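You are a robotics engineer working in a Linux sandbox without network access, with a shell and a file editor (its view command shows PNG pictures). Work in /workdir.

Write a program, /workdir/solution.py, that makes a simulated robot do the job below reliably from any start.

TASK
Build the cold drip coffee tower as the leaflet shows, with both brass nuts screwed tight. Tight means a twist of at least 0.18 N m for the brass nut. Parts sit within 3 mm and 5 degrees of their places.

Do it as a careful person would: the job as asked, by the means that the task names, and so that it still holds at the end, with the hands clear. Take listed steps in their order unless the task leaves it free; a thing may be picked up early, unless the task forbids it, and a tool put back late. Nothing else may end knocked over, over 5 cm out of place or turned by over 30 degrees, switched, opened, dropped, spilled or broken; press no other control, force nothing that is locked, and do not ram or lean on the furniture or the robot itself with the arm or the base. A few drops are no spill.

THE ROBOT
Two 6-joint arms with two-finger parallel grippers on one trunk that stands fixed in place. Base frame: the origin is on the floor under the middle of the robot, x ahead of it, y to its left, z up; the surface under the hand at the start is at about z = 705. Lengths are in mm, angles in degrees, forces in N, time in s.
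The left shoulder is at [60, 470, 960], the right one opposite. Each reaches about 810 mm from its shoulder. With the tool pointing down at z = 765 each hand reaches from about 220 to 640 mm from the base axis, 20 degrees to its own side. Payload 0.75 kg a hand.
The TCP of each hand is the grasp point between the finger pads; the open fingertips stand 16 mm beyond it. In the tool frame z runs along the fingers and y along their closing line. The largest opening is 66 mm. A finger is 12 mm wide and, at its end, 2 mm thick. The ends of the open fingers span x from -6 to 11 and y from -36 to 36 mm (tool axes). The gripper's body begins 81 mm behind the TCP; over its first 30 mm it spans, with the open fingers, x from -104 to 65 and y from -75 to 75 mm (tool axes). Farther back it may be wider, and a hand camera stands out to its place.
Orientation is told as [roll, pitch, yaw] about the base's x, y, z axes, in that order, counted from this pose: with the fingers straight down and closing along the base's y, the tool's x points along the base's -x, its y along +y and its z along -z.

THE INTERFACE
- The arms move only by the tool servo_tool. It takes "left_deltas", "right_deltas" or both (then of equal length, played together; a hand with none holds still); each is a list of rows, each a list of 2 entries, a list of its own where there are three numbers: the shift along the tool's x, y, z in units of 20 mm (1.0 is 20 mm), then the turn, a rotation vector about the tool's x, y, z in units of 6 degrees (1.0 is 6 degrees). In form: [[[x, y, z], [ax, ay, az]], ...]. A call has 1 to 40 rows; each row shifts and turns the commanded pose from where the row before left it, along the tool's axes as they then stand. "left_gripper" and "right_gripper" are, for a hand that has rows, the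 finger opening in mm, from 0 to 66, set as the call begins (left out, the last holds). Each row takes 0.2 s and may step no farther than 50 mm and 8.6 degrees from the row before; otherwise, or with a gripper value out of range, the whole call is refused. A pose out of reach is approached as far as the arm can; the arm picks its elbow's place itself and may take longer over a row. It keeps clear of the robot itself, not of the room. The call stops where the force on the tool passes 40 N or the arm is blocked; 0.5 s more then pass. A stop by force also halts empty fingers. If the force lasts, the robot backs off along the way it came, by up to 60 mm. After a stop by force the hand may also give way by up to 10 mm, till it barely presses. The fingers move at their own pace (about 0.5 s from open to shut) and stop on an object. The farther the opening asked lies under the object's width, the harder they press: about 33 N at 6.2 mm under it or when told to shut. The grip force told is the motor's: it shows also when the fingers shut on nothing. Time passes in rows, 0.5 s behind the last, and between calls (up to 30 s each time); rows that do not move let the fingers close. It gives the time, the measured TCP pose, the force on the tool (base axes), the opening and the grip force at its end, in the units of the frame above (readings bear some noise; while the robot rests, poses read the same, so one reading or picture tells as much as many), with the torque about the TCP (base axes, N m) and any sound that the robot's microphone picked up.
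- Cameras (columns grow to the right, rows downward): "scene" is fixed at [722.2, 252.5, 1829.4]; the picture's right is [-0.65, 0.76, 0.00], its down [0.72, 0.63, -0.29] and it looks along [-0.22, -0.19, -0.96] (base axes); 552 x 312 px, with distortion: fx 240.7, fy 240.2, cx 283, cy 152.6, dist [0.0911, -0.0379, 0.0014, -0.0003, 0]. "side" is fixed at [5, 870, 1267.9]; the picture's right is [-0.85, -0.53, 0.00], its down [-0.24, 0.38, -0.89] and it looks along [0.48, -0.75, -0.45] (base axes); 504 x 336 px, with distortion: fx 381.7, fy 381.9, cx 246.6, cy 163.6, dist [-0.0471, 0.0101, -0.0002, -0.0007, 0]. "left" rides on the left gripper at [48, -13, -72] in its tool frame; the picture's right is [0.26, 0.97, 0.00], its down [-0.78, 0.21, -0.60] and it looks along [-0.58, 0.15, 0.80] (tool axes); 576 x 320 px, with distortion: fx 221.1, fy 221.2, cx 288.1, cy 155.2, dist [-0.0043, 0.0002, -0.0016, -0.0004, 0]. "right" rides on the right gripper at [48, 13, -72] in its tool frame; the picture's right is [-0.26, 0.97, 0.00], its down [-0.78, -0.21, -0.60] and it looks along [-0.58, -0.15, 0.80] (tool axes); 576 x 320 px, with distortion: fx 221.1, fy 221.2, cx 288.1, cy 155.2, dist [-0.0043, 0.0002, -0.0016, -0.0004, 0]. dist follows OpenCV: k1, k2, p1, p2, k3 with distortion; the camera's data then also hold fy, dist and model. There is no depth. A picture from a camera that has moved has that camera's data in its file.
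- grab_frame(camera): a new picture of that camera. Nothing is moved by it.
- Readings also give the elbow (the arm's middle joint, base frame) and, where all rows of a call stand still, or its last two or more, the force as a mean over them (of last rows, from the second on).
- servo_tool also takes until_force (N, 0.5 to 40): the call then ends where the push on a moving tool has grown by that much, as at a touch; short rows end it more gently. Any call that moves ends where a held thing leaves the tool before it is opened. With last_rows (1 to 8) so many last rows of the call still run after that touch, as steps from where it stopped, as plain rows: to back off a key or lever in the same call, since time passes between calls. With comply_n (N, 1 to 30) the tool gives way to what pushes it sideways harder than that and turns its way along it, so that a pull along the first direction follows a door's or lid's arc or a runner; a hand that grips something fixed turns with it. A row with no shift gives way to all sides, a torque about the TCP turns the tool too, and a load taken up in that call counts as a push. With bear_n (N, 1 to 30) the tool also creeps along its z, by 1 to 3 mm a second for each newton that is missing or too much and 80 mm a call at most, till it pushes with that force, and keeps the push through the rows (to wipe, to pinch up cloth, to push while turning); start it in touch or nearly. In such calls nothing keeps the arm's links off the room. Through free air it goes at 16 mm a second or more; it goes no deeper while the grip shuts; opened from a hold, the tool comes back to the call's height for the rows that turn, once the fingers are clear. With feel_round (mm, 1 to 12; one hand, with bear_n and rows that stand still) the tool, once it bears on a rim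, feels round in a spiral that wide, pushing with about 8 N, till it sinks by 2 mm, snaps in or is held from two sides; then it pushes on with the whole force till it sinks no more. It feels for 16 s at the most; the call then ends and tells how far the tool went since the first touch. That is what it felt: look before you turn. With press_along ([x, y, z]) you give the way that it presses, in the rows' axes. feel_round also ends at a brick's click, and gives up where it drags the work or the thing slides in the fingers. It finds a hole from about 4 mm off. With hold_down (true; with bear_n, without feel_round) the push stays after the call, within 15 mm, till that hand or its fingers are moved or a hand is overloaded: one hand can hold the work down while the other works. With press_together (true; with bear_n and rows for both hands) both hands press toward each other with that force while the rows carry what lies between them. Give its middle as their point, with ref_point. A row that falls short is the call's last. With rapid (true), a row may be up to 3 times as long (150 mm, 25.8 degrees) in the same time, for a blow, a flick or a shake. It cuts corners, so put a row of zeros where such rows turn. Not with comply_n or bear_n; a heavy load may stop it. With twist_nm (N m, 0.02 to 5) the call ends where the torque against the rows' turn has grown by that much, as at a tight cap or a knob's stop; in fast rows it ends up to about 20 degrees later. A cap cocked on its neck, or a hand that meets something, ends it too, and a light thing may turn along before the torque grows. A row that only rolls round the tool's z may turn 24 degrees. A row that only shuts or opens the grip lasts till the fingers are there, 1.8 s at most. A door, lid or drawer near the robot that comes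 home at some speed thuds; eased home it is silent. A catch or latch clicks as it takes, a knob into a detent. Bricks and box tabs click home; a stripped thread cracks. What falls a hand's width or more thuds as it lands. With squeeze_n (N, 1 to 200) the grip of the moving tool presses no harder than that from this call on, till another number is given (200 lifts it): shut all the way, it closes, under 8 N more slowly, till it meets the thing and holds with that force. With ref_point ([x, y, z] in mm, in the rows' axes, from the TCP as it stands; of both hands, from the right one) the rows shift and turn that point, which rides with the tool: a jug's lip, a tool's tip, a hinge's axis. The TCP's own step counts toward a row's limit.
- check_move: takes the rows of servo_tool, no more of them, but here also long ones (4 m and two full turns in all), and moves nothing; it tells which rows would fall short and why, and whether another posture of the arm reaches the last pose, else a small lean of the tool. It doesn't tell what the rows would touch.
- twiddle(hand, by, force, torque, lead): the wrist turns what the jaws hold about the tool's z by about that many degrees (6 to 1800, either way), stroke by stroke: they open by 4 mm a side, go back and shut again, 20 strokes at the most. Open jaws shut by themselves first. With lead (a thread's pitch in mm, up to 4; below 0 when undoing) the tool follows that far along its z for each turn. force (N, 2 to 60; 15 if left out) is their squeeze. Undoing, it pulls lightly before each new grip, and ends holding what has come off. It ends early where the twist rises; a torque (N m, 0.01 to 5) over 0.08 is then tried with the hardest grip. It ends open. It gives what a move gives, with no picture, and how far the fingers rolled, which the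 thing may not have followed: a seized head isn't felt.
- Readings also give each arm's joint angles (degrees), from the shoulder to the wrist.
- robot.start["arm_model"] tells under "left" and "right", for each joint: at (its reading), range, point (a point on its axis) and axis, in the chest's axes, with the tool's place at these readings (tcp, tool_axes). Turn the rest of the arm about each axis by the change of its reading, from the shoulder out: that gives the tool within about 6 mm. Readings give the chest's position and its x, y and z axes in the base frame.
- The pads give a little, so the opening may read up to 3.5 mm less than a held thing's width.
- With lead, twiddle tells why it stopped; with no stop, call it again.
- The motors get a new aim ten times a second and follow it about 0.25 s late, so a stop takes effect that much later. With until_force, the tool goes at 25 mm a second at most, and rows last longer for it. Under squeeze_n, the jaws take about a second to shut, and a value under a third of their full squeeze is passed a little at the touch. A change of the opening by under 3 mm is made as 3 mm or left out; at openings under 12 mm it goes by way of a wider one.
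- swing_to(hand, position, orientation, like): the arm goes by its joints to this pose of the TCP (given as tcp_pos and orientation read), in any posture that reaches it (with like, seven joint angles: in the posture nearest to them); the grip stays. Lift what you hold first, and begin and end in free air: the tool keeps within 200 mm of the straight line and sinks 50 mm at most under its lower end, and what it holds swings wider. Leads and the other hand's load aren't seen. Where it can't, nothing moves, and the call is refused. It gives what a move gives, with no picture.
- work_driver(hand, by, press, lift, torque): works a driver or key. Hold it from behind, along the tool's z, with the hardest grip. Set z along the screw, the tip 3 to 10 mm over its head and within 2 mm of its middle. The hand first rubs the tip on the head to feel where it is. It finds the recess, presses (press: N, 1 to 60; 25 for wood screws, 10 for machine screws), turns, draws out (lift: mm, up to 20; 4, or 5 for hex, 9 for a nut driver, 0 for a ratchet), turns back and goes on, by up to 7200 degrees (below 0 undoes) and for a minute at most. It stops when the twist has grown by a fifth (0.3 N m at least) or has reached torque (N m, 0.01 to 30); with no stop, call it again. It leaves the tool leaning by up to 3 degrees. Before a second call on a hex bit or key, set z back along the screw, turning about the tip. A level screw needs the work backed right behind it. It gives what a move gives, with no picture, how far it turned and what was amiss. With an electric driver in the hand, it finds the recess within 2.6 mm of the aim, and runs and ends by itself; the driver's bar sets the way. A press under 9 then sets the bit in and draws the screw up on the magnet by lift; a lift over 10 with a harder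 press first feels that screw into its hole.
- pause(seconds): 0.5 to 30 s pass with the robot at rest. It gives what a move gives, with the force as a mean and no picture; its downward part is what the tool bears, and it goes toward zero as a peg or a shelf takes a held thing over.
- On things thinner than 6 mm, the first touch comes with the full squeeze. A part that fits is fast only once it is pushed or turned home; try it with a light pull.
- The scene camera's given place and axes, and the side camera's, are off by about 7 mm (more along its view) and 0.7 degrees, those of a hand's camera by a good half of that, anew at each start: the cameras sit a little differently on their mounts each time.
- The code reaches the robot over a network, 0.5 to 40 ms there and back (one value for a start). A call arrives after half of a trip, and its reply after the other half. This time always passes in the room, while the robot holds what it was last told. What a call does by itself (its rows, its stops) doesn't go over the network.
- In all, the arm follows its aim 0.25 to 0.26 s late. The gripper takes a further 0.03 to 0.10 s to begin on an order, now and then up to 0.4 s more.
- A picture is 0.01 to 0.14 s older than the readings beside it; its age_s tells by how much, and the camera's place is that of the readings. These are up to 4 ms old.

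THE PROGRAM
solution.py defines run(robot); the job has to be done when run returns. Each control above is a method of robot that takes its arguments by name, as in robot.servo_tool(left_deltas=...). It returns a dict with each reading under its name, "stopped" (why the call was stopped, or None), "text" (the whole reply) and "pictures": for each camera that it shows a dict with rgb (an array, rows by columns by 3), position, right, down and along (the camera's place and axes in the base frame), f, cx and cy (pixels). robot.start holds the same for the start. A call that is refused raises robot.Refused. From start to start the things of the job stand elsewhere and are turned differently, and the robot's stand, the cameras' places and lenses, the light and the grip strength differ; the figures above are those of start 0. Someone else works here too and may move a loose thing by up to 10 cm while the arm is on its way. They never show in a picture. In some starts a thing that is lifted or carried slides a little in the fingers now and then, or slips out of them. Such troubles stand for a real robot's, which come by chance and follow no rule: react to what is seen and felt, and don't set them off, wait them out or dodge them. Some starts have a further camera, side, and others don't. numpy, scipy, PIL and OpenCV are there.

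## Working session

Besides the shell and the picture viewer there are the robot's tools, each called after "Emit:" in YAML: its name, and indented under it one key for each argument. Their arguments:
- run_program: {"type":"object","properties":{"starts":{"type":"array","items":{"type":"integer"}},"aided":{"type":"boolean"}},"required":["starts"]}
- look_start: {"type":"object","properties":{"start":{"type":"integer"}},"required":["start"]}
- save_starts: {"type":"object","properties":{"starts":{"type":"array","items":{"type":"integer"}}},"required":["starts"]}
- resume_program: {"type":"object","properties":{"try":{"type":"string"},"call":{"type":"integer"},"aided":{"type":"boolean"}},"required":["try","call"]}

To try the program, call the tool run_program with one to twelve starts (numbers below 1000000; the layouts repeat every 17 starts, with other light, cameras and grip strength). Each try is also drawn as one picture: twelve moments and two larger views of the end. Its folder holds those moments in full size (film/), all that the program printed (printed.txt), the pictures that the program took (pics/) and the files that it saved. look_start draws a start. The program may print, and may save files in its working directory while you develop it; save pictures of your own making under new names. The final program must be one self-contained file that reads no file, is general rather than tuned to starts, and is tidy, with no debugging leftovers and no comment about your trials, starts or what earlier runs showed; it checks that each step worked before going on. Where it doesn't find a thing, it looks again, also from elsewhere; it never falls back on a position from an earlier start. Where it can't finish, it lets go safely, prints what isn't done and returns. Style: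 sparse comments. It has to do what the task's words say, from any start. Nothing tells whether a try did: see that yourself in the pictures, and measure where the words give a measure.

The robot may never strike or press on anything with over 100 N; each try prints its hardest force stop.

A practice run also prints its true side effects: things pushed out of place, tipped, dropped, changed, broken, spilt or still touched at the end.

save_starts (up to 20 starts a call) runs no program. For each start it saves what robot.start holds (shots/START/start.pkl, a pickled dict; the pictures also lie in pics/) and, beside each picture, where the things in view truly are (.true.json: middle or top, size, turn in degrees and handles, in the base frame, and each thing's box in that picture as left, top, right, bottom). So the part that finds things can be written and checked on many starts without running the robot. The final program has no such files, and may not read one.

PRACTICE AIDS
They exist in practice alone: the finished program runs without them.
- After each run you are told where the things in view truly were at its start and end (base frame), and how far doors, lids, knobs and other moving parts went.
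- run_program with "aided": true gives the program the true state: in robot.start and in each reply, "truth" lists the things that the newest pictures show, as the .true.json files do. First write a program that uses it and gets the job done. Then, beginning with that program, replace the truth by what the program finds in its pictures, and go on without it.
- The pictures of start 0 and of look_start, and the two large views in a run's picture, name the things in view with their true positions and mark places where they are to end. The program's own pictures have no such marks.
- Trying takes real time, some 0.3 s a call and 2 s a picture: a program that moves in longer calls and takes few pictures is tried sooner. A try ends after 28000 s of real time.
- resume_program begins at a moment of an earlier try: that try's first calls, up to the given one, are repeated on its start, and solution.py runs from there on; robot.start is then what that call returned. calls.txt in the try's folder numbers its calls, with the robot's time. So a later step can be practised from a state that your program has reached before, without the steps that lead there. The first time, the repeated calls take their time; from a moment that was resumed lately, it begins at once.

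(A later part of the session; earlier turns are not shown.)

```bash
cd /workdir; cat src/m_tower.py
```

```text
# ---------------------------------------------------------------- building the tower

Slot = collections.namedtuple("Slot", "kind x z gates")

# Where each part's foot sits on the base, and the openings (receiver, height on it) that it has to pass.
RODS = [("base", 223)]
STACK = [Slot("jar", 0, 21, [("base", 25)]),
         Slot("strainer", 0, 76, [("jar", 62)]),
         Slot("shelf", 0, 105, RODS),
         Slot("cup", 0, 99, [("shelf", 10)]),
         Slot("filter", 0, 118.5, [("cup", 64)]),
         Slot("spreader", 0, 157, [("filter", 66), ("cup", 64)]),
         Slot("sleeve", ROD, 115, RODS),
         Slot("sleeve", -ROD, 115, RODS),
         Slot("shelf", 0, 199, RODS),
         Slot("nut", ROD, 216, RODS),
         Slot("nut", -ROD, 216, RODS),
         Slot("tank", 0, 195, [("shelf", 10)]),
         Slot("valve", 0, 190, [("tank", 17)]),
         Slot("lid", 0, 263.3, [("valve", 100), ("tank", 74)])]
NUT_SEAT, STROKE, TWIST = 209.0, rad(300), 0.27


class Builder(Hands):
    """Stacks the parts on the base."""

    def __init__(self, robot):
        super().__init__(robot)
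        self.tower, self.slots, self.watcher = [], [], None

    def receiver(self, gate):
        return [b for b in self.tower if b.kind == gate[0]][-1]

    def mouth(self, slot, k, like=None):
        """The part's pose when its foot is level with a gate, turned as nearly like the given pose as fits."""
        R, gate = self.tower[0].T[:3, :3], slot.gates[k]
        if like is not None and slot.kind == "shelf":
            R = R @ rz(np.pi * (like[:3, 0] @ R[:, 0] < 0))
        elif like is not None:
            R = turn_onto(like[:3, 2], R[:, 2]) @ like[:3, :3]
        return pose(apply(self.receiver(gate).T, (slot.x, 0, gate[1])), R)

    def seat(self, slot, like=None):
        T = self.mouth(slot, -1, like)
        return T @ pose((0, 0, slot.z - (inverse(self.tower[0].T) @ T)[2, 3]))

    def above(self, slot, like=None):
        receiver, height = self.receiver(slot.gates[0]), slot.gates[0][1]
        rim = 0 if receiver.kind == "base" else receiver.shape.height - height
        return shifted(self.mouth(slot, 0, like), (rim + 22) * EZ)

    def stations(self, slot):
        low, high = self.seat(slot), self.above(slot)
        return [shifted(low, (high - low)[:3, 3] * k) for k in np.linspace(0, 1, 2 + int((high - low)[2, 3] / 50))]

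    def level(self):
        """Stands the tower's model upright on the table again and draws its parts toward their seats."""
        base = self.tower[0]
        level = pose(base.middle, turn_onto(base.T[:3, 2], EZ)) @ pose(-base.middle) @ base.T
        level[2, 3] = TABLE
        for part, slot in zip(self.tower[1:], self.slots):
            T = inverse(base.T) @ part.T
            R = rz(np.pi * (T[0, 0] < 0)) if part.kind == "shelf" else levelled(T)[:3, :3]
            part.T = level @ nudged(T, 0.4 * difference(pose((slot.x, 0, slot.z), R), T))
        base.T = level

    def measure(self, arm, part, loose):
        """Fits tower and part to new pictures, in the arm's own frame; tells whether both were found."""
        own = arm.look()
        views, tower, others = [own], self.tower, self.things
        on_base = inverse(tower[0].T) @ part.T
        self.level()
        part.T = arm.T @ arm.hold if arm.held is part else tower[0].T @ on_base
        if self.watcher is not None:
            side = self.watcher.look()
            side.hidden = hand_solids(arm)
            fit([freedom(tower, (3, 3, 1.5), (0.3, 0.3, 1))], [side], others, 10, [side])
            seen_from = inverse(tower[0].T) @ side.T
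            views.append(side)
        fit([freedom(tower, (2, 2, 1.5), (0.4, 0.4, 0.6))], [own], others, 14, [own])
        if self.watcher is not None:
            side.T = tower[0].T @ seen_from
        if arm.held is not part:
            part.T = tower[0].T @ on_base
        fit([loose(part)], views, others, 14, views)
        play = [freedom([b], (0.7, 0.7, 0.2), (0.4, 0.4, 0.4 * (b.kind == "shelf"))) for b in tower[1:]]
        fit([freedom(tower, (1.5, 1.5, 1), (0.3, 0.3, 0.4)), loose(part)] + play, views, others, 4, [own])
        found = sum(b.score * b.seen for b in tower) / (sum(b.seen for b in tower) + 1)
        if arm.held is part:
            arm.hold = inverse(arm.T) @ part.T
        say("    measured", round(found, 2), round(part.score, 2), part.seen, np.sqrt(np.diag(part.spread))[:3])  # DEV
        keep(views, tower + [part], others)  # DEV
        return found > 0.45 and part.score > 0.35

    def gauge(self, arm):
        """Measures how the held part lies to the tower."""
        T = arm.T
        if not self.measure(arm, arm.held, lambda part: freedom([part], (2.5, 1.2, 2.5), (1.5, 4, 1.2), T[:3, :3],
                                                                apply(T, PINCH))):
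            raise Trouble(f"the {arm.held.kind} or the tower is not to be seen")

    def thread(self, arm, slot, k):
        """Lowers the held part through a gate."""
        part = arm.held
        depth = min(7.0, (self.mouth(slot, k) - self.seat(slot))[2, 3] + 2)
        lever = ROD if part.kind == "shelf" else min(part.shape.tubes[0, 1], 12)

        def goal(height):
            return shifted(self.mouth(slot, k, arm.T @ arm.hold), height * EZ) @ inverse(arm.hold)

        def miss():
            self.gauge(arm)
            x = difference(part.T, self.mouth(slot, k, part.T))
            say("    off gate", x[:3], deg(x[3:]))  # DEV
            return x

        for attempt in range(8):
            for again in range(4 if k == 0 else 1):
                if k == 0:
                    arm.sink(goal(6))
                else:
                    arm.line(goal(3), 6)
                x = miss()
                if norm(x[:2]) + ROD * abs(x[5]) < 0.8 + 0.25 * again and norm(x[3:5]) < rad(1.5 + 0.5 * again):
                    break
            arm.advance(-(x[2] + depth) * EZ)
            for radii in ((2, 3), (3, 4.5), ()):
                x = miss()
                if x[2] + lever * norm(x[3:5]) < -2.2:
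                    return
                if radii:
                    say("    stir", radii)  # DEV
                    arm.stir(goal(-depth), radii)
            arm.line(shifted(arm.T, 7 * EZ), 5)
        raise Trouble(f"the {part.kind} does not go in")

    def lower(self, arm, slot):
        """Brings the held part down to its seat."""
        part = arm.held
        for attempt in range(6):
            x = difference(part.T, self.seat(slot, part.T))
            say("    off seat", x[:3], deg(x[3:]))  # DEV
            if x[2] < 1.5:
                return
            T = shifted(self.seat(slot, part.T), -0.8 * attempt * EZ) @ inverse(arm.hold)
            if attempt > 2:
                arm.stir(T, (2, 3))
            elif x[2] > 12:
                arm.line(T, 6)
            else:
                arm.advance(-(x[2] + 0.5) * EZ)
            self.gauge(arm)
        raise Trouble(f"the {part.kind} does not come down to its seat")

    def bring(self, arm, slot, turn):
        """Carries the held part over its slot and has the other hand watch."""
        part = arm.held
        self.travel(arm, arm.reach(self.above(slot) @ spin(turn) @ inverse(arm.hold)))
        part.T = arm.T @ arm.hold
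        postures = [arm.q, arm.reach(self.seat(slot, part.T) @ inverse(arm.hold))]
        r = 6 if part.kind == "shelf" else part.shape.tubes[:, 1].max() + 2
        ring = [r * rz(a)[:, 0] + [x, 0, 0] for a in np.arange(6) * 1.05 for x in ((-ROD, ROD) if r == 6 else (0,))]
        points = np.vstack([apply(shifted(T, z * EZ), ring) for T, z in (
            (self.above(slot), 4), (self.above(slot), -20), (self.above(slot), -40), (self.seat(slot), 12),
            (self.above(slot), 0.5 * part.shape.height))])
        self.watcher = self.post(arm, points, postures, 200.0 if slot.kind == "shelf" else 160.0)
        self.gauge(arm)

    def dismiss(self):
        if self.watcher is not None:
            self.park(self.watcher)
        self.watcher = None

    def fetch(self, slot, arms=None):
        """Picks up a part for the slot; gives the arm and the part's turn at the tower."""
        loose = [b for b in self.things if b.kind == slot.kind and b not in self.tower]
        part, (merit, arm, G, turn) = max(((b, self.plan(b, self.stations(slot), arms)) for b in loose),
                                          key=lambda p: p[1][0])
        say(f"  {slot.kind} plan", merit, arm and arm.name, arm and (G[:3, 3], deg(angle(G[:3, 2], -EZ))))  # DEV
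        if merit < 0:
            raise Trouble(f"no grasp takes the {slot.kind} to the tower")
        self.park(self.other(arm))
        self.pick(arm, part, G)
        return arm, turn

    def install(self, slot):
        arm, turn = self.fetch(slot)
        part = arm.held
        self.bring(arm, slot, turn)
        for k in range(len(slot.gates)):
            self.thread(arm, slot, k)
        self.lower(arm, slot)
        self.release(arm)
        arm.line(shifted(arm.T, 25 * EZ), 8, rest=2)
        part.T = self.seat(slot, part.T)
        found = self.measure(arm, part, lambda part: freedom([part], (1.5, 1.5, 1.5), (1.5, 1.5, 0.5)))
        miss = difference(part.T, self.seat(slot, part.T))
        say("    placed", found, miss[:3], deg(miss[3:]))  # DEV
        self.tower.append(part)
        self.slots.append(slot)
        self.level()
        self.dismiss()

    # ------------------------------------------------------------ screwing the nuts

    def around(self, arm, nut, up=0.0):
        """The upright tool on the nut's axis, wound back for a stroke."""
        T = pose(nut.T[:3, 3] + (21.5 + up) * EZ, ry(np.pi))
        return T @ spin(-STROKE / 2 - arm.reach(T)[5])

    def way_left(self, arm, nut):
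        """Looks how high the nut still stands over the shelf."""
        if not self.measure(arm, nut, lambda nut: freedom([nut], (0.5, 0.5, 1.2), (0.5, 0.5, 0))):
            raise Trouble("the nut is not to be seen on its rod")
        return (inverse(self.tower[0].T) @ nut.T)[2, 3] - NUT_SEAT

    def stroke(self, arm, running, careful):
        """One turn of the wrist with the nut gripped; tells whether the nut got tight in it."""
        if not careful:
            running.append(arm.roll(STROKE, 2))
            return False
        twist, turned = 0.0, 0.0
        while turned < STROKE and twist < TWIST:
            step = min(rad(30 if twist < 0.05 else 15 if twist < TWIST - 0.1 else 7), STROKE - turned + rad(5))
            reading = arm.roll(step, 2)
            twist, turned = reading - np.median(running or [0.12]), turned + step
            say("      twist", deg(turned), reading, twist)  # DEV
            if twist >= TWIST:
                twist = (twist + arm.roll(rad(1), 3) - np.median(running or [0.12])) / 2
        return twist >= TWIST

    def screw(self, nut, slot):
        """Runs a nut that sits on its rod down to the shelf and tightens it."""
        arm = min(self.arms, key=lambda arm: norm(arm.shoulder - nut.middle))
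        self.park(self.other(arm))
        arm.grip(44, 1)
        self.travel(arm, arm.reach(self.around(arm, nut, 25)))
        running = []
        for stroke in range(12):
            left = self.way_left(arm, nut)
            off = difference(arm.T, self.around(arm, nut))[:3]
            say("    stroke", stroke, left, off)  # DEV
            if norm(off[:2]) > 3 or abs(off[2]) > 4:
                arm.sink(self.around(arm, nut), 0.8)
                arm.relax()
            else:
                arm.send([shifted(arm.aim, -0.6 * off)])
            arm.grip(0, 6, squeeze_n=200)
            if abs(arm.opening - 28) > 2.5:
                raise Trouble("the fingers missed the nut")
            tight = self.stroke(arm, running, left < 3.5 or stroke > 3)
            if tight:
                arm.roll(-rad(2))
            arm.grip(44, 2)
            if tight:
                arm.line(shifted(arm.T, 20 * EZ))
                left = self.way_left(arm, nut)
                say("    tight at", left)  # DEV
                if left > 2.5:
                    raise Trouble("the nut jams above the shelf")
                return
            arm.roll(-STROKE / 2 - arm.q[5], 1)
        raise Trouble("the nut does not get tight")

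    # ------------------------------------------------------------ drawing the base near

    def rod_grasp(self, arm, poses):
        """The best hold on the arm's own rod with the base at all these poses, and its ease."""
        base = self.tower[0]
        x = ROD * arm.side * np.sign(base.T[1, 0])
        grasps = [pose((x, 0, 0), base.T[:3, :3].T) @ grasp(height, rad(heading) * -arm.side, rad(lean))
                  for height in (48, 65, 85) for heading in range(-30, 91, 15) for lean in (50, 58, 66)]
        least = np.full(len(grasps), 14.0)
        for T, back in [(T, np.eye(4)) for T in poses] + [(poses[0], pose((0, 0, -50))), (poses[-1], pose((0, 0, -35)))]:
            tools = [T @ G @ back for G in grasps]
            least = np.minimum(least, ease(self, arm, tools, 40, self.obstacles(base), Body("base", T)))
            hand = hand_balls(40, arm.side)
            across = [(apply(inverse(T) @ tool, hand[:, :3])[:, 0] * np.sign(x) - hand[:, 3]).min() for tool in tools]
            least = np.minimum(least, np.array(across) - 5)
        least -= np.array([0.03 * G[2, 3] + abs(G[0, 2]) - 2 for G in grasps])
        return grasps[least.argmax()], least.max()

    def site(self):
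        """Where on the table both hands reach the tower best."""
        base = self.tower[0]
        boards = [b for b in self.things if b.kind == "board"]
        nearest = np.mean([b.middle[0] for b in boards]) - 135 if boards else base.middle[0] - 150
        balls, bodies = base.shape.balls(), self.obstacles(base)
        balls = balls[balls[:, 2] < 23] + [0, 0, 0.1, 0]
        goals = [pose((x, y, TABLE), base.T[:3, :3]) for x in max(nearest, 345) + np.arange(0, 100, 10)
                 for y in base.T[1, 3] + np.arange(-80, 81, 10)]
        for T in sorted(goals, key=lambda T: T[0, 3] + 0.9 * abs(T[1, 3] + 15) + 0.1 * abs((T - base.T)[1, 3])):
            steps = [shifted(base.T, (T - base.T)[:3, 3] * k) for k in np.linspace(0, 1, 8)]
            room = [min(b.shape.distance(apply(inverse(b.T) @ S, balls[:, :3])).min() for b in bodies) - 6 for S in steps]
            if min(room) > min(room[0] - 1, 10):
                return T
        return base.T

    def sight_base(self, arms):
        base, views = self.tower[0], [arm.look() for arm in arms]
        for view, arm in zip(views, arms):
            view.hidden = hand_solids(self.other(arm))
        before = base.T
        score = fit([freedom(self.tower, (5, 5, 1), (0.2, 0.2, 2))], views, self.things, 16)
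        say("    base", score, difference(base.T, before)[:3], deg(difference(base.T, before)[3:]))  # DEV
        keep(views, self.tower, self.things)  # DEV
        self.level()
        return score > 0.35

    def draw_near(self):
        """Slides the base by its rods to where both hands reach it."""
        base, goal = self.tower[0], self.site()
        say("  site", goal[:3, 3], "from", base.T[:3, 3])  # DEV
        if norm((goal - base.T)[:3, 3]) < 15:
            return
        path = [shifted(base.T, (goal - base.T)[:3, 3] * k) for k in np.linspace(0, 1, 4)]
        holds = [self.rod_grasp(arm, path) for arm in self.arms]
        say("  rods", [(round(m, 1), G[:3, 3], G[:3, 2]) for G, m in holds])  # DEV
        if min(merit for _, merit in holds) < 0:
            raise Trouble("the base's rods are out of reach")
        for arm, (G, _) in zip(self.arms, holds):
            arm.grip(40, 1)
            self.travel(arm, arm.reach(base.T @ G @ pose((0, 0, -50))))
        if not self.sight_base(self.arms):
            raise Trouble("the base is not where it was")
        for arm, (G, _) in zip(self.arms, holds):
            arm.glide(base.T @ G)
            arm.grip(0, 7, squeeze_n=15)
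            say("    opening", arm.opening)  # DEV
        if all(abs(arm.opening - 13) < 3 for arm in self.arms):
            way = (goal - base.T)[:3, 3]
            shares = np.linspace(0, 1, int(norm(way) / 7) + 2)
            starts = [arm.T for arm in self.arms]
            rows = {arm.name + "_deltas": arm.rows(arm.aims_through([shifted(T, way * k) for k in shares]))
                    for arm, T in zip(self.arms, starts)}
            longest = max(map(len, rows.values())) + 1
            reply = self.arms[0].call("servo_tool", **{k: r + [STILL] * (longest - len(r)) for k, r in rows.items()})
            if reply["stopped"]:
                for arm in self.arms:
                    arm.anchor()
            base.T = shifted(base.T, np.mean([(arm.T - T)[:3, 3] for arm, T in zip(self.arms, starts)], 0) * [1, 1, 0])
            say("    dragged", reply["stopped"], base.T[:3, 3])  # DEV
        for arm in self.arms:
            arm.relax()
        for arm in self.arms:
            arm.grip(40)
            arm.line(arm.T @ pose((0, 0, -35)), rest=2)
        found = self.sight_base(self.arms)
        for arm in self.arms:
            self.park(arm)
        if not found or norm((goal - base.T)[:3, 3]) > 15:
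            raise Trouble("the base did not come along")
```

```bash
cd /workdir; cat dev/rec.py dev/s1.py dev/q9.py; cat tools/load.py tools/mkcal.py tools/mktrue.py; ls tools dev
```

```text
import pickle, time as _time, traceback, os, io, glob
np.set_printoptions(precision=2, suppress=True, linewidth=220)
class Recorder:
    def __init__(s, robot, n=0):
        s.robot, s.start, s.Refused, s.n = robot, robot.start, robot.Refused, n
        s.f = open('log.pkl', 'wb'); pickle.dump(robot.start, s.f); s.last = robot.start; s.truth = robot.start.get('truth', []); s.t = robot.start['time']
    def __getattr__(s, name):
        if name.startswith('__'): raise AttributeError(name)
        def f(**k):
            s.n += 1
            try: r = getattr(s.robot, name)(**k)
            except s.Refused as e:
                pickle.dump((name, k, str(e)), s.f); raise
            pickle.dump((name, k, dict(r)), s.f); s.f.flush(); s.last = r
            if 'truth' in r: s.truth = r['truth']
            if 'time' in r: s.t = r['time']
            return r
        return f
KIND={'amber jar':'jar','jar strainer':'strainer','grounds cup':'cup','stemmed filter':'filter','drip spreader':'spreader','water tank':'tank','needle valve':'valve','tank lid':'lid','tower shelf':'shelf','brass sleeve':'sleeve','brass nut':'nut','drip tower base':'base','glassware board':'board','tower parts board':'board'}
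def true_body(t):
    k=KIND[t['name']];return Body(k,pose([t['centre'][0],t['centre'][1],t['centre'][2]-t['size'][2]/2 if k!='board' else 705],rz(rad(t['yaw']))))
class _P(pickle.Pickler):
    def persistent_id(s,o):
        if isinstance(o,type) and globals().get(o.__name__) is o: return ('c',o.__name__)
        if isinstance(o,Recorder): return ('r',)
        if isinstance(o,Shape):
            for k,v in SHAPES.items():
                if v is o: return ('s',k)
class _U(pickle.Unpickler):
    def persistent_load(s,p):
        return globals().get(p[1]) if p[0]=='c' else s.robot if p[0]=='r' else SHAPES[p[1]]
def _get(v): return {k:x for k,x in v.__dict__.items() if k not in('smooth','ridges')}
def _set(v,d): v.__dict__.update(d);v.ridges=None;v.smooth=cv2.GaussianBlur(v.rgb.astype(np.float32),(0,0),0.5)
View.__getstate__=_get;View.__setstate__=_set
def dump(o,name):
    with open(name,'wb') as f:_P(f).dump(o)
def load(name,robot=None):
    with open(name,'rb') as f:
        u=_U(f);u.robot=robot;return u.load()
KEPT=[];ROBOT=[None]
def say(*a):
    print(*[round(float(x),2) if isinstance(x,(float,np.floating)) else x for x in a],flush=True)
def keep(views,bodies,others):
    KEPT.append((ROBOT[0].n if ROBOT[0] else 0,views,[Body(b.kind,b.T) for b in bodies],[Body(b.kind,b.T,b.shape) for b in others if b not in bodies]))
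    dump(KEPT[-1],f'kept{len(KEPT):03d}.pkl')
def checkpoint(cell,name):
    cell.n=ROBOT[0].n;dump(cell,f'ck_{name}.pkl');print(f'== checkpoint {name} call {cell.n} t {ROBOT[0].t:.0f} cpu {_time.process_time():.0f}',flush=True)
def resume(robot,file):
    robot=ROBOT[0]=Recorder(robot);cell=load(glob.glob('/workdir/'+file)[0],robot);robot.n=getattr(cell,'n',0)
    for a in cell.arms: a.note(robot.start)
    for a in cell.arms: a.anchor()
    return cell
def seed(cell,TR):
    cell.things=[true_body(t) for t in TR]
    for b,t in zip(cell.things,TR):
        vs=sorted([v for v in cell.views if v.sees(v.project(b.middle[None])[0])[0]],key=lambda v:norm(v.T[:3,3]-b.middle))[:12]
        for _ in(0,1):fit([freedom([b],(4,4,1.5 if t['tilt'] else .3),(10,10,1) if t['tilt'] else (.1,.1,1))],vs,cell.things)
    cell.tower=[b for b in cell.things if b.kind=='base'];cell.level()
def quiet(): print('\n'+' '*2000)
def run(robot):
    robot=ROBOT[0]=Recorder(robot);cell=Builder(robot)
    try:
        print(cell.survey());checkpoint(cell,'survey')
    except Exception: traceback.print_exc()
    quiet()
def run(robot):
    cell=resume(robot,'runs/025*/ck_nuts.pkl');robot=ROBOT[0];L,R=cell.arms
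    try:
      for k in range(11,14):
        cell.install(STACK[k]);checkpoint(cell,str(k))
      for a in cell.arms:cell.park(a)
    except Exception: traceback.print_exc()
    quiet()
import pickle,glob,os,sys,time
os.environ['OMP_NUM_THREADS']='1';os.environ['OPENBLAS_NUM_THREADS']='1'
import numpy as np
for f in sorted(glob.glob('/workdir/src/[a-y]_*.py')): exec(compile(open(f).read(),f,'exec'))
np.set_printoptions(precision=2,suppress=True,linewidth=220)
def old_views(run,pick=None):
    D=pickle.load(open(f'/workdir/runs/{run}/log.pkl','rb'));C={h:Chain(D['start'],h) for h in('left','right')}
    P=[l for l in D['log'] if l['kind']=='pic' and l['cam'] in C]
    V=[View(l['pic'],C[l['cam']],C[l['cam']].read(l['read'],l['cam']),l['read'][l['cam']+'_opening']) for l in (P if pick is None else [P[i] for i in pick])]
    return D,C,V
def show_cal():
    x,s=calibrate.info
    for k in(0,12): print(' off',deg(x[k:k+6]),'+-',deg(s[k:k+6]),'mount',x[k+6:k+9],deg(x[k+9:k+12]),'+-',s[k+6:k+9],deg(s[k+9:k+12]))
    print(' play rms',deg(x[24:-1].reshape(-1,6).std(0)),'table',x[-1].round(2),s[-1].round(2))
def mont(ims,name,cols=4):
    ims=list(ims)
    while len(ims)%cols: ims.append(ims[0]*0)
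    cv2.imwrite(name,np.vstack([np.hstack(ims[k:k+cols]) for k in range(0,len(ims),cols)])[:,:,::-1])
def draw(view,bodies,T=None,scale=4,crop=None,others=(),pad=14,size=None,gamma=1,dots=True):
    T=view.T if T is None else T
    U=[outline(b,view,T,list(bodies)+list(others)+list(getattr(view,'hidden',[])),2.)[1] for b in bodies];A=np.vstack(U)
    if crop is None or len(A)==0: l,t,r,b=0,0,*view.size
    if crop is True and len(A):
        c=(A.min(0)+A.max(0))/2;h=(A.max(0)-A.min(0)).max()/2+pad;l,t=c-h;r,b=c+h
    elif crop is not None and crop is not True: l,t,r,b=crop
    if size: scale=size/(r-l)
    M=np.array([[scale,0,-l*scale],[0,scale,-t*scale]],float)
    src=view.rgb if gamma==1 else (255*(view.rgb/255.)**gamma).astype(np.uint8)
    im=cv2.warpAffine(src,M,(size,size) if size else (int((r-l)*scale),int((b-t)*scale)),flags=cv2.INTER_CUBIC)
    if dots:
      for k,u in enumerate(U):
        for p in (u-[l,t])*scale: cv2.circle(im,(int(p[0]*8),int(p[1]*8)),8,[(255,0,255),(0,255,0),(0,0,255),(255,0,0),(0,255,255)][k%5],-1,cv2.LINE_AA,3)
    return im
def run4():
    D,C,V=old_views('004_start13');cal=pickle.load(open('/workdir/runs/004_start13/cal.pkl','rb'))
    for c,(o,m) in zip(C.values(),cal[-2:]): c.offsets,c.mount=o,m
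    for v,p in zip(V,cal): v.play=p;v.locate()
    return D,C,V
KIND={'amber jar':'jar','jar strainer':'strainer','grounds cup':'cup','stemmed filter':'filter','drip spreader':'spreader','water tank':'tank','needle valve':'valve','tank lid':'lid','tower shelf':'shelf','brass sleeve':'sleeve','brass nut':'nut','drip tower base':'base','glassware board':'board','tower parts board':'board'}
def true_body(t):
    k=KIND[t['name']];return Body(k,pose([t['centre'][0],t['centre'][1],t['centre'][2]-t['size'][2]/2 if k!='board' else 705],rz(rad(t['yaw']))))
def read_log(run):
    f=open(glob.glob(f'/workdir/runs/{run}*/log.pkl')[0] if not os.path.exists(f'/workdir/runs/{run}/log.pkl') else f'/workdir/runs/{run}/log.pkl','rb');S=pickle.load(f);L=[]
    while True:
        try:L.append(pickle.load(f))
        except Exception:break
    return S,L
def log_views(run,n=None):
    S,L=read_log(run);C={h:Chain(S,h) for h in('left','right')};last=S;V=[];TR={}
    for name,k,r in L:
        if isinstance(r,str):continue
        if 'time' in r:last=r
        if name=='grab_frame' and k['camera'] in C:
            h=k['camera'];V.append(View(r['pictures'][h],C[h],C[h].read(last,h),last[h+'_opening']));V[-1].truth=r.get('truth')
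            for t in r.get('truth',[]):
                if t['name'] in KIND: TR[t['name'],tuple(np.round(np.array(t['centre'])/10))]=t
            if len(V)==n:break
    return S,C,V,list(TR.values())
def check_truth(V,TR,kinds=('tank','strainer','shelf','cup','sleeve','filter','lid','spreader','base')):
    B=[true_body(t) for t in TR];o=[]
    for b,tt in zip(B,TR):
        if tt['tilt'] or b.kind not in kinds:continue
        vs=sorted([v for v in V if v.sees(v.project(b.middle[None])[0])[0]],key=lambda v:norm(v.T[:3,3]-b.middle))[:12]
        m=b.middle;fit([freedom([b],(3,3,3),(.3,.3,1))],vs,B);o.append(f'{b.kind[:3]}{b.middle-m}'.replace('  ',' '))
    print('  ',*o)
exec(compile(open('/workdir/dev/rec.py').read(),'rec','exec'))
def offline_cell(run,cls=None):
    S,C,V,TR=log_views(run);_,L=read_log(run)
    class Fake: start=S
    r=Recorder.__new__(Recorder);r.__dict__.update(start=S)
    cell=(cls or Cell)(r);V=V[:12]+V[16:28] if len(V)==32 else V[:24]
    for v in V: v.chain=cell.arms[v.chain is C['right']]
    cell.views=V;f=f'/workdir/runs/{run}/M.pkl'
    global table_matches
    tm=table_matches
    if not os.path.exists(f): pickle.dump(tm(V),open(f,'wb'))
    table_matches=lambda v:pickle.load(open(f,'rb'))
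    cell.counts=calibrate(cell.arms,V);table_matches=tm
    last=[x for x in L if not isinstance(x[2],str) and 'time' in x[2]][-1][2]
    for a in cell.arms:a.note(last)
    return cell,TR
def meridian(v,b,cam=None,s=.12,wide=36,x0=0,zr=None,gamma=.75):
    cam=v.T if cam is None else cam
    e=apply(inverse(b.T),cam[:3,3])-[x0,0,0];side=unit(np.cross(EZ,e));z0,z1=zr or (-4,b.shape.height+4)
    U,W=np.meshgrid(np.arange(-wide,wide,s),np.arange(z1,z0,-s));pts=U[...,None]*side+W[...,None]*EZ+[x0,0,0]
    im=cv2.remap((255*(v.rgb/255.)**gamma).astype(np.uint8),v.project(apply(b.T,pts),cam)[0].astype(np.float32),None,cv2.INTER_CUBIC)
    o=im.copy()
    for a in range(-wide//5*5+5,wide,5):
        x=int((a+wide)/s);cv2.line(o,(x,0),(x,im.shape[0]),(0,255,0) if a%10 else (255,0,0),1)
        if a%10==0:cv2.putText(im,str(a),(x+2,12),0,.4,(0,0,255))
    for a in range(int(z0)//5*5+5,int(z1),5):
        y=int((z1-a)/s);cv2.line(o,(0,y),(im.shape[1],y),(0,255,0) if a%10 else (255,0,0),1)
        if a%10==0:cv2.putText(im,str(a),(2,y-2),0,.4,(0,0,255))
    return cv2.addWeighted(im,.7,o,.3,0),e
def rowimg(ims):
    h=max(i.shape[0] for i in ims);return np.hstack([np.pad(i,((0,h-i.shape[0]),(0,4),(0,0))) for i in ims])
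def colimg(ims,name):
    w=max(i.shape[1] for i in ims);cv2.imwrite(name,np.vstack([np.pad(i,((0,4),(0,w-i.shape[1]),(0,0))) for i in ims])[:,:,::-1])
def hough(pairs,R,Z,s=.25,x0=0,vis=True):
    r,z=np.meshgrid(R,Z);H=np.zeros(r.shape);N=H+1e-9
    for v,b in pairs:
        g=[cv2.Sobel(v.smooth,-1,1-k,k,ksize=1) for k in(0,1)];eye=apply(inverse(b.T),v.T[:3,3]);h=np.zeros(r.shape);n=h.copy()
        for a in np.linspace(0,2*np.pi,60,endpoint=False):
            P=np.stack([x0+r*np.cos(a),r*np.sin(a),z],-1);uv=v.project(apply(b.T,P))[0];t=unit(v.project(apply(b.T,P+[-.1*np.sin(a),.1*np.cos(a),0]))[0]-uv)
            gx,gy=[cv2.remap(x,uv.astype(np.float32),None,cv2.INTER_LINEAR) for x in g]
            m=norm(gx*t[...,1:]-gy*t[...,:1],axis=2);w=v.sees(uv)*1.
            if vis: w*=~b.shape.blocks(P.reshape(-1,3),eye,1.5).reshape(r.shape)
            h+=w*np.sqrt(m);n+=w
        H+=h;N+=n
    return H/(N+12)
def heat(H,R,Z,sh,px=10,x0=0):
    s=R[1]-R[0];k=px*s;im=cv2.applyColorMap(np.uint8(255*np.clip((H/H.max()-.25)/.75,0,1)),cv2.COLORMAP_INFERNO)[::-1,:,::-1]
    im=cv2.resize(np.ascontiguousarray(im),None,fx=k,fy=k,interpolation=cv2.INTER_CUBIC)
    for r,z,x in sh.rings:
        if x==x0:cv2.drawMarker(im,(int((r-R[0]+s/2)*px),int((Z[-1]-z+s/2)*px)),(0,255,255),0,7)
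    return im
def peaks(H,R,Z,n=9):
    from scipy.ndimage import maximum_filter
    i,j=np.nonzero(H==maximum_filter(H,7));o=np.argsort(-H[i,j])[:n]
    return ' '.join(f'({R[j[k]]:.1f},{Z[i[k]]:.1f}|{H[i[k],j[k]]:.1f})' for k in o)
def kept(run,k): return load(glob.glob(f'/workdir/runs/{run}*/kept{k:03d}.pkl')[0])
def show_kept(run,ks,name,scale=1.5,cols=2,crop=None):
    ims=[]
    for k in ks:
        n,V,B,O=kept(run,k)
        for v in V:
            im=draw(v,B,v.fitted,scale,crop,O,gamma=.8);cv2.putText(im,f'{k} call {n} {v.chain.name}',(5,18),0,.6,(255,255,0),2);ims.append(im)
    mont(ims,name,cols)
def lag_data(run):
    S,L=read_log(run);cell=load('ck/cell0.pkl');out=[];aim={};hist={}
    for n,(name,k,r) in enumerate(L):
        if isinstance(r,str):continue
        for a in cell.arms:
            h=a.name
            if name=='swing_to' and k['hand']==h:
                o=rad(k['orientation']);aim[h]=pose(k['position'],rz(o[2])@ry(o[1])@rx(o[0])@ry(np.pi));hist[h]=[]
            if name=='servo_tool' and h+'_deltas' in k and h in aim:
                qs=[]
                for s,t in k[h+'_deltas']:
                    aim[h]=aim[h]@pose(np.array(s)*20,rot(rad(np.array(t)*6)));qs.append(a.ik(aim[h]))
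                if any(q is None for q in qs): continue
                q=a.read(r,h);out.append(dict(n=n,arm=h,q=q,cmd=np.array(qs),aim=aim[h],T=a.fk(q),load=a.load(q),r=r))
    return out
def survey_run(s): return f'012_start{s}' if s<6 else f'026_start{s}'
def truth(s):
    import json
    T={}
    for f in glob.glob(f'/workdir/shots/{s%17}/pics/*.true.json'):
        for t in json.load(open(f))['things']:
            if t['name'] in KIND: T[t['name'],tuple(t['centre'])]=t
    return list(T.values())
def cached_calibrate(s,cell):
    global table_matches
    f=f'/workdir/ck/M{s}.pkl';tm=table_matches
    if not os.path.exists(f): pickle.dump(tm(cell.views),open(f,'wb'))
    M=pickle.load(open(f,'rb'));table_matches=lambda v:M
    c=calibrate(cell.arms,cell.views);table_matches=tm;return c,M
def raw_cell(s,cls=None):
    S,C,V,TR=log_views(survey_run(s));_,L=read_log(survey_run(s))
    r=Recorder.__new__(Recorder);r.__dict__.update(start=S)
    cell=(cls or Builder)(r);V=V[:12]+V[16:28] if len(V)==32 else V[:24]
    for v in V: v.chain=cell.arms[v.chain is C['right']]
    cell.views=V
    last=[x for x in L if not isinstance(x[2],str) and 'time' in x[2]][-1][2]
    for a in cell.arms:a.note(last)
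    return cell,TR
def cal_error(cell,TR):
    B=[true_body(t) for t in TR];E=[]
    for b,tt in zip(B,TR):
        if tt['tilt'] or b.kind not in ('tank','strainer','shelf','cup','sleeve','lid','spreader','base','nut'):continue
        for arm in cell.arms:
            b=true_body(tt)
            vs=sorted([v for v in cell.views if v.chain is arm and v.sees(v.project(b.middle[None])[0])[0] and norm(v.T[:3,3]-b.middle)<480],key=lambda v:norm(v.T[:3,3]-b.middle))[:8]
            if len(vs)<3: continue
            m=b.middle;fit([freedom([b],(4,4,4),(.3,.3,1))],vs,[x for x in B if norm(x.middle-m)>1]);E.append(np.r_[b.middle-m,b.score])
    E=np.array(E);return f'err mean {E[:,:3].mean(0)} sd {E[:,:3].std(0)} max {abs(E[:,:3]).max(0)} score {E[:,3].mean():.2f}'
exec(open('tools/load.py').read())
for s in map(int,sys.argv[1:]):
    cell,TR=raw_cell(s);c,M=cached_calibrate(s,cell);cell.TR=TR;dump(cell,f'ck/cal{s}.pkl');x,sd=calibrate.info
    print(s,'n',c.sum(),c.min(),'tab',x[-1].round(1),'play',deg(x[36:-1].reshape(-1,6).std(0)).max().round(2),cal_error(cell,TR),flush=True)
exec(open('tools/load.py').read())
for s in map(int,sys.argv[1:]):
    cell=load(f'ck/cal{s}.pkl');TR=cell.TR;B=[true_body(t) for t in TR];o=f'{s}:';t0=time.time()
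    for k in np.argsort([-b.shape.radius for b in B]):
        b,t=B[k],TR[k];O=[x for x in B if x is not b];c=np.array(t['centre'])
        if b.kind in('shelf','base','board'): r=locate(b.kind,c,[rz(rad(t['yaw']))],cell.views,O)
        else: r=locate(b.kind,c,leanings(0,12,24) if t['tilt']<30 else leanings(36,48,62,76,90),cell.views,O)
        B[k]=r;e=deg(r.tilt)-t['tilt'];o+=f" {b.kind[:3]} {r.score:.2f}"+(f"(t{t['tilt']}e{e:.0f})" if abs(e)>3 else '')+(f"[z{(r.middle-c)[2]:.0f}]" if abs(r.middle-c)[2]>3.5 and b.kind!='board' else '')
    print(o,f'{time.time()-t0:.0f}s',flush=True);dump(B,f'ck/true{s}.pkl')
dev:
p1.py
p2.py
p3.py
p4.py
p5.py
probe_lib.py
q1.py
q2.py
q3.py
q4.py
q5.py
q6.py
q7.py
q8.py
q9.py
rec.py
s1.py

tools:
an1.py
an2.py
an3.py
an4.py
ba.py
cam.py
ed.py
kin.py
lay.py
load.py
meas.py
mkcal.py
mkcell.py
mktrue.py
mont.py
tba.py
tri_finger.py
up.py
```

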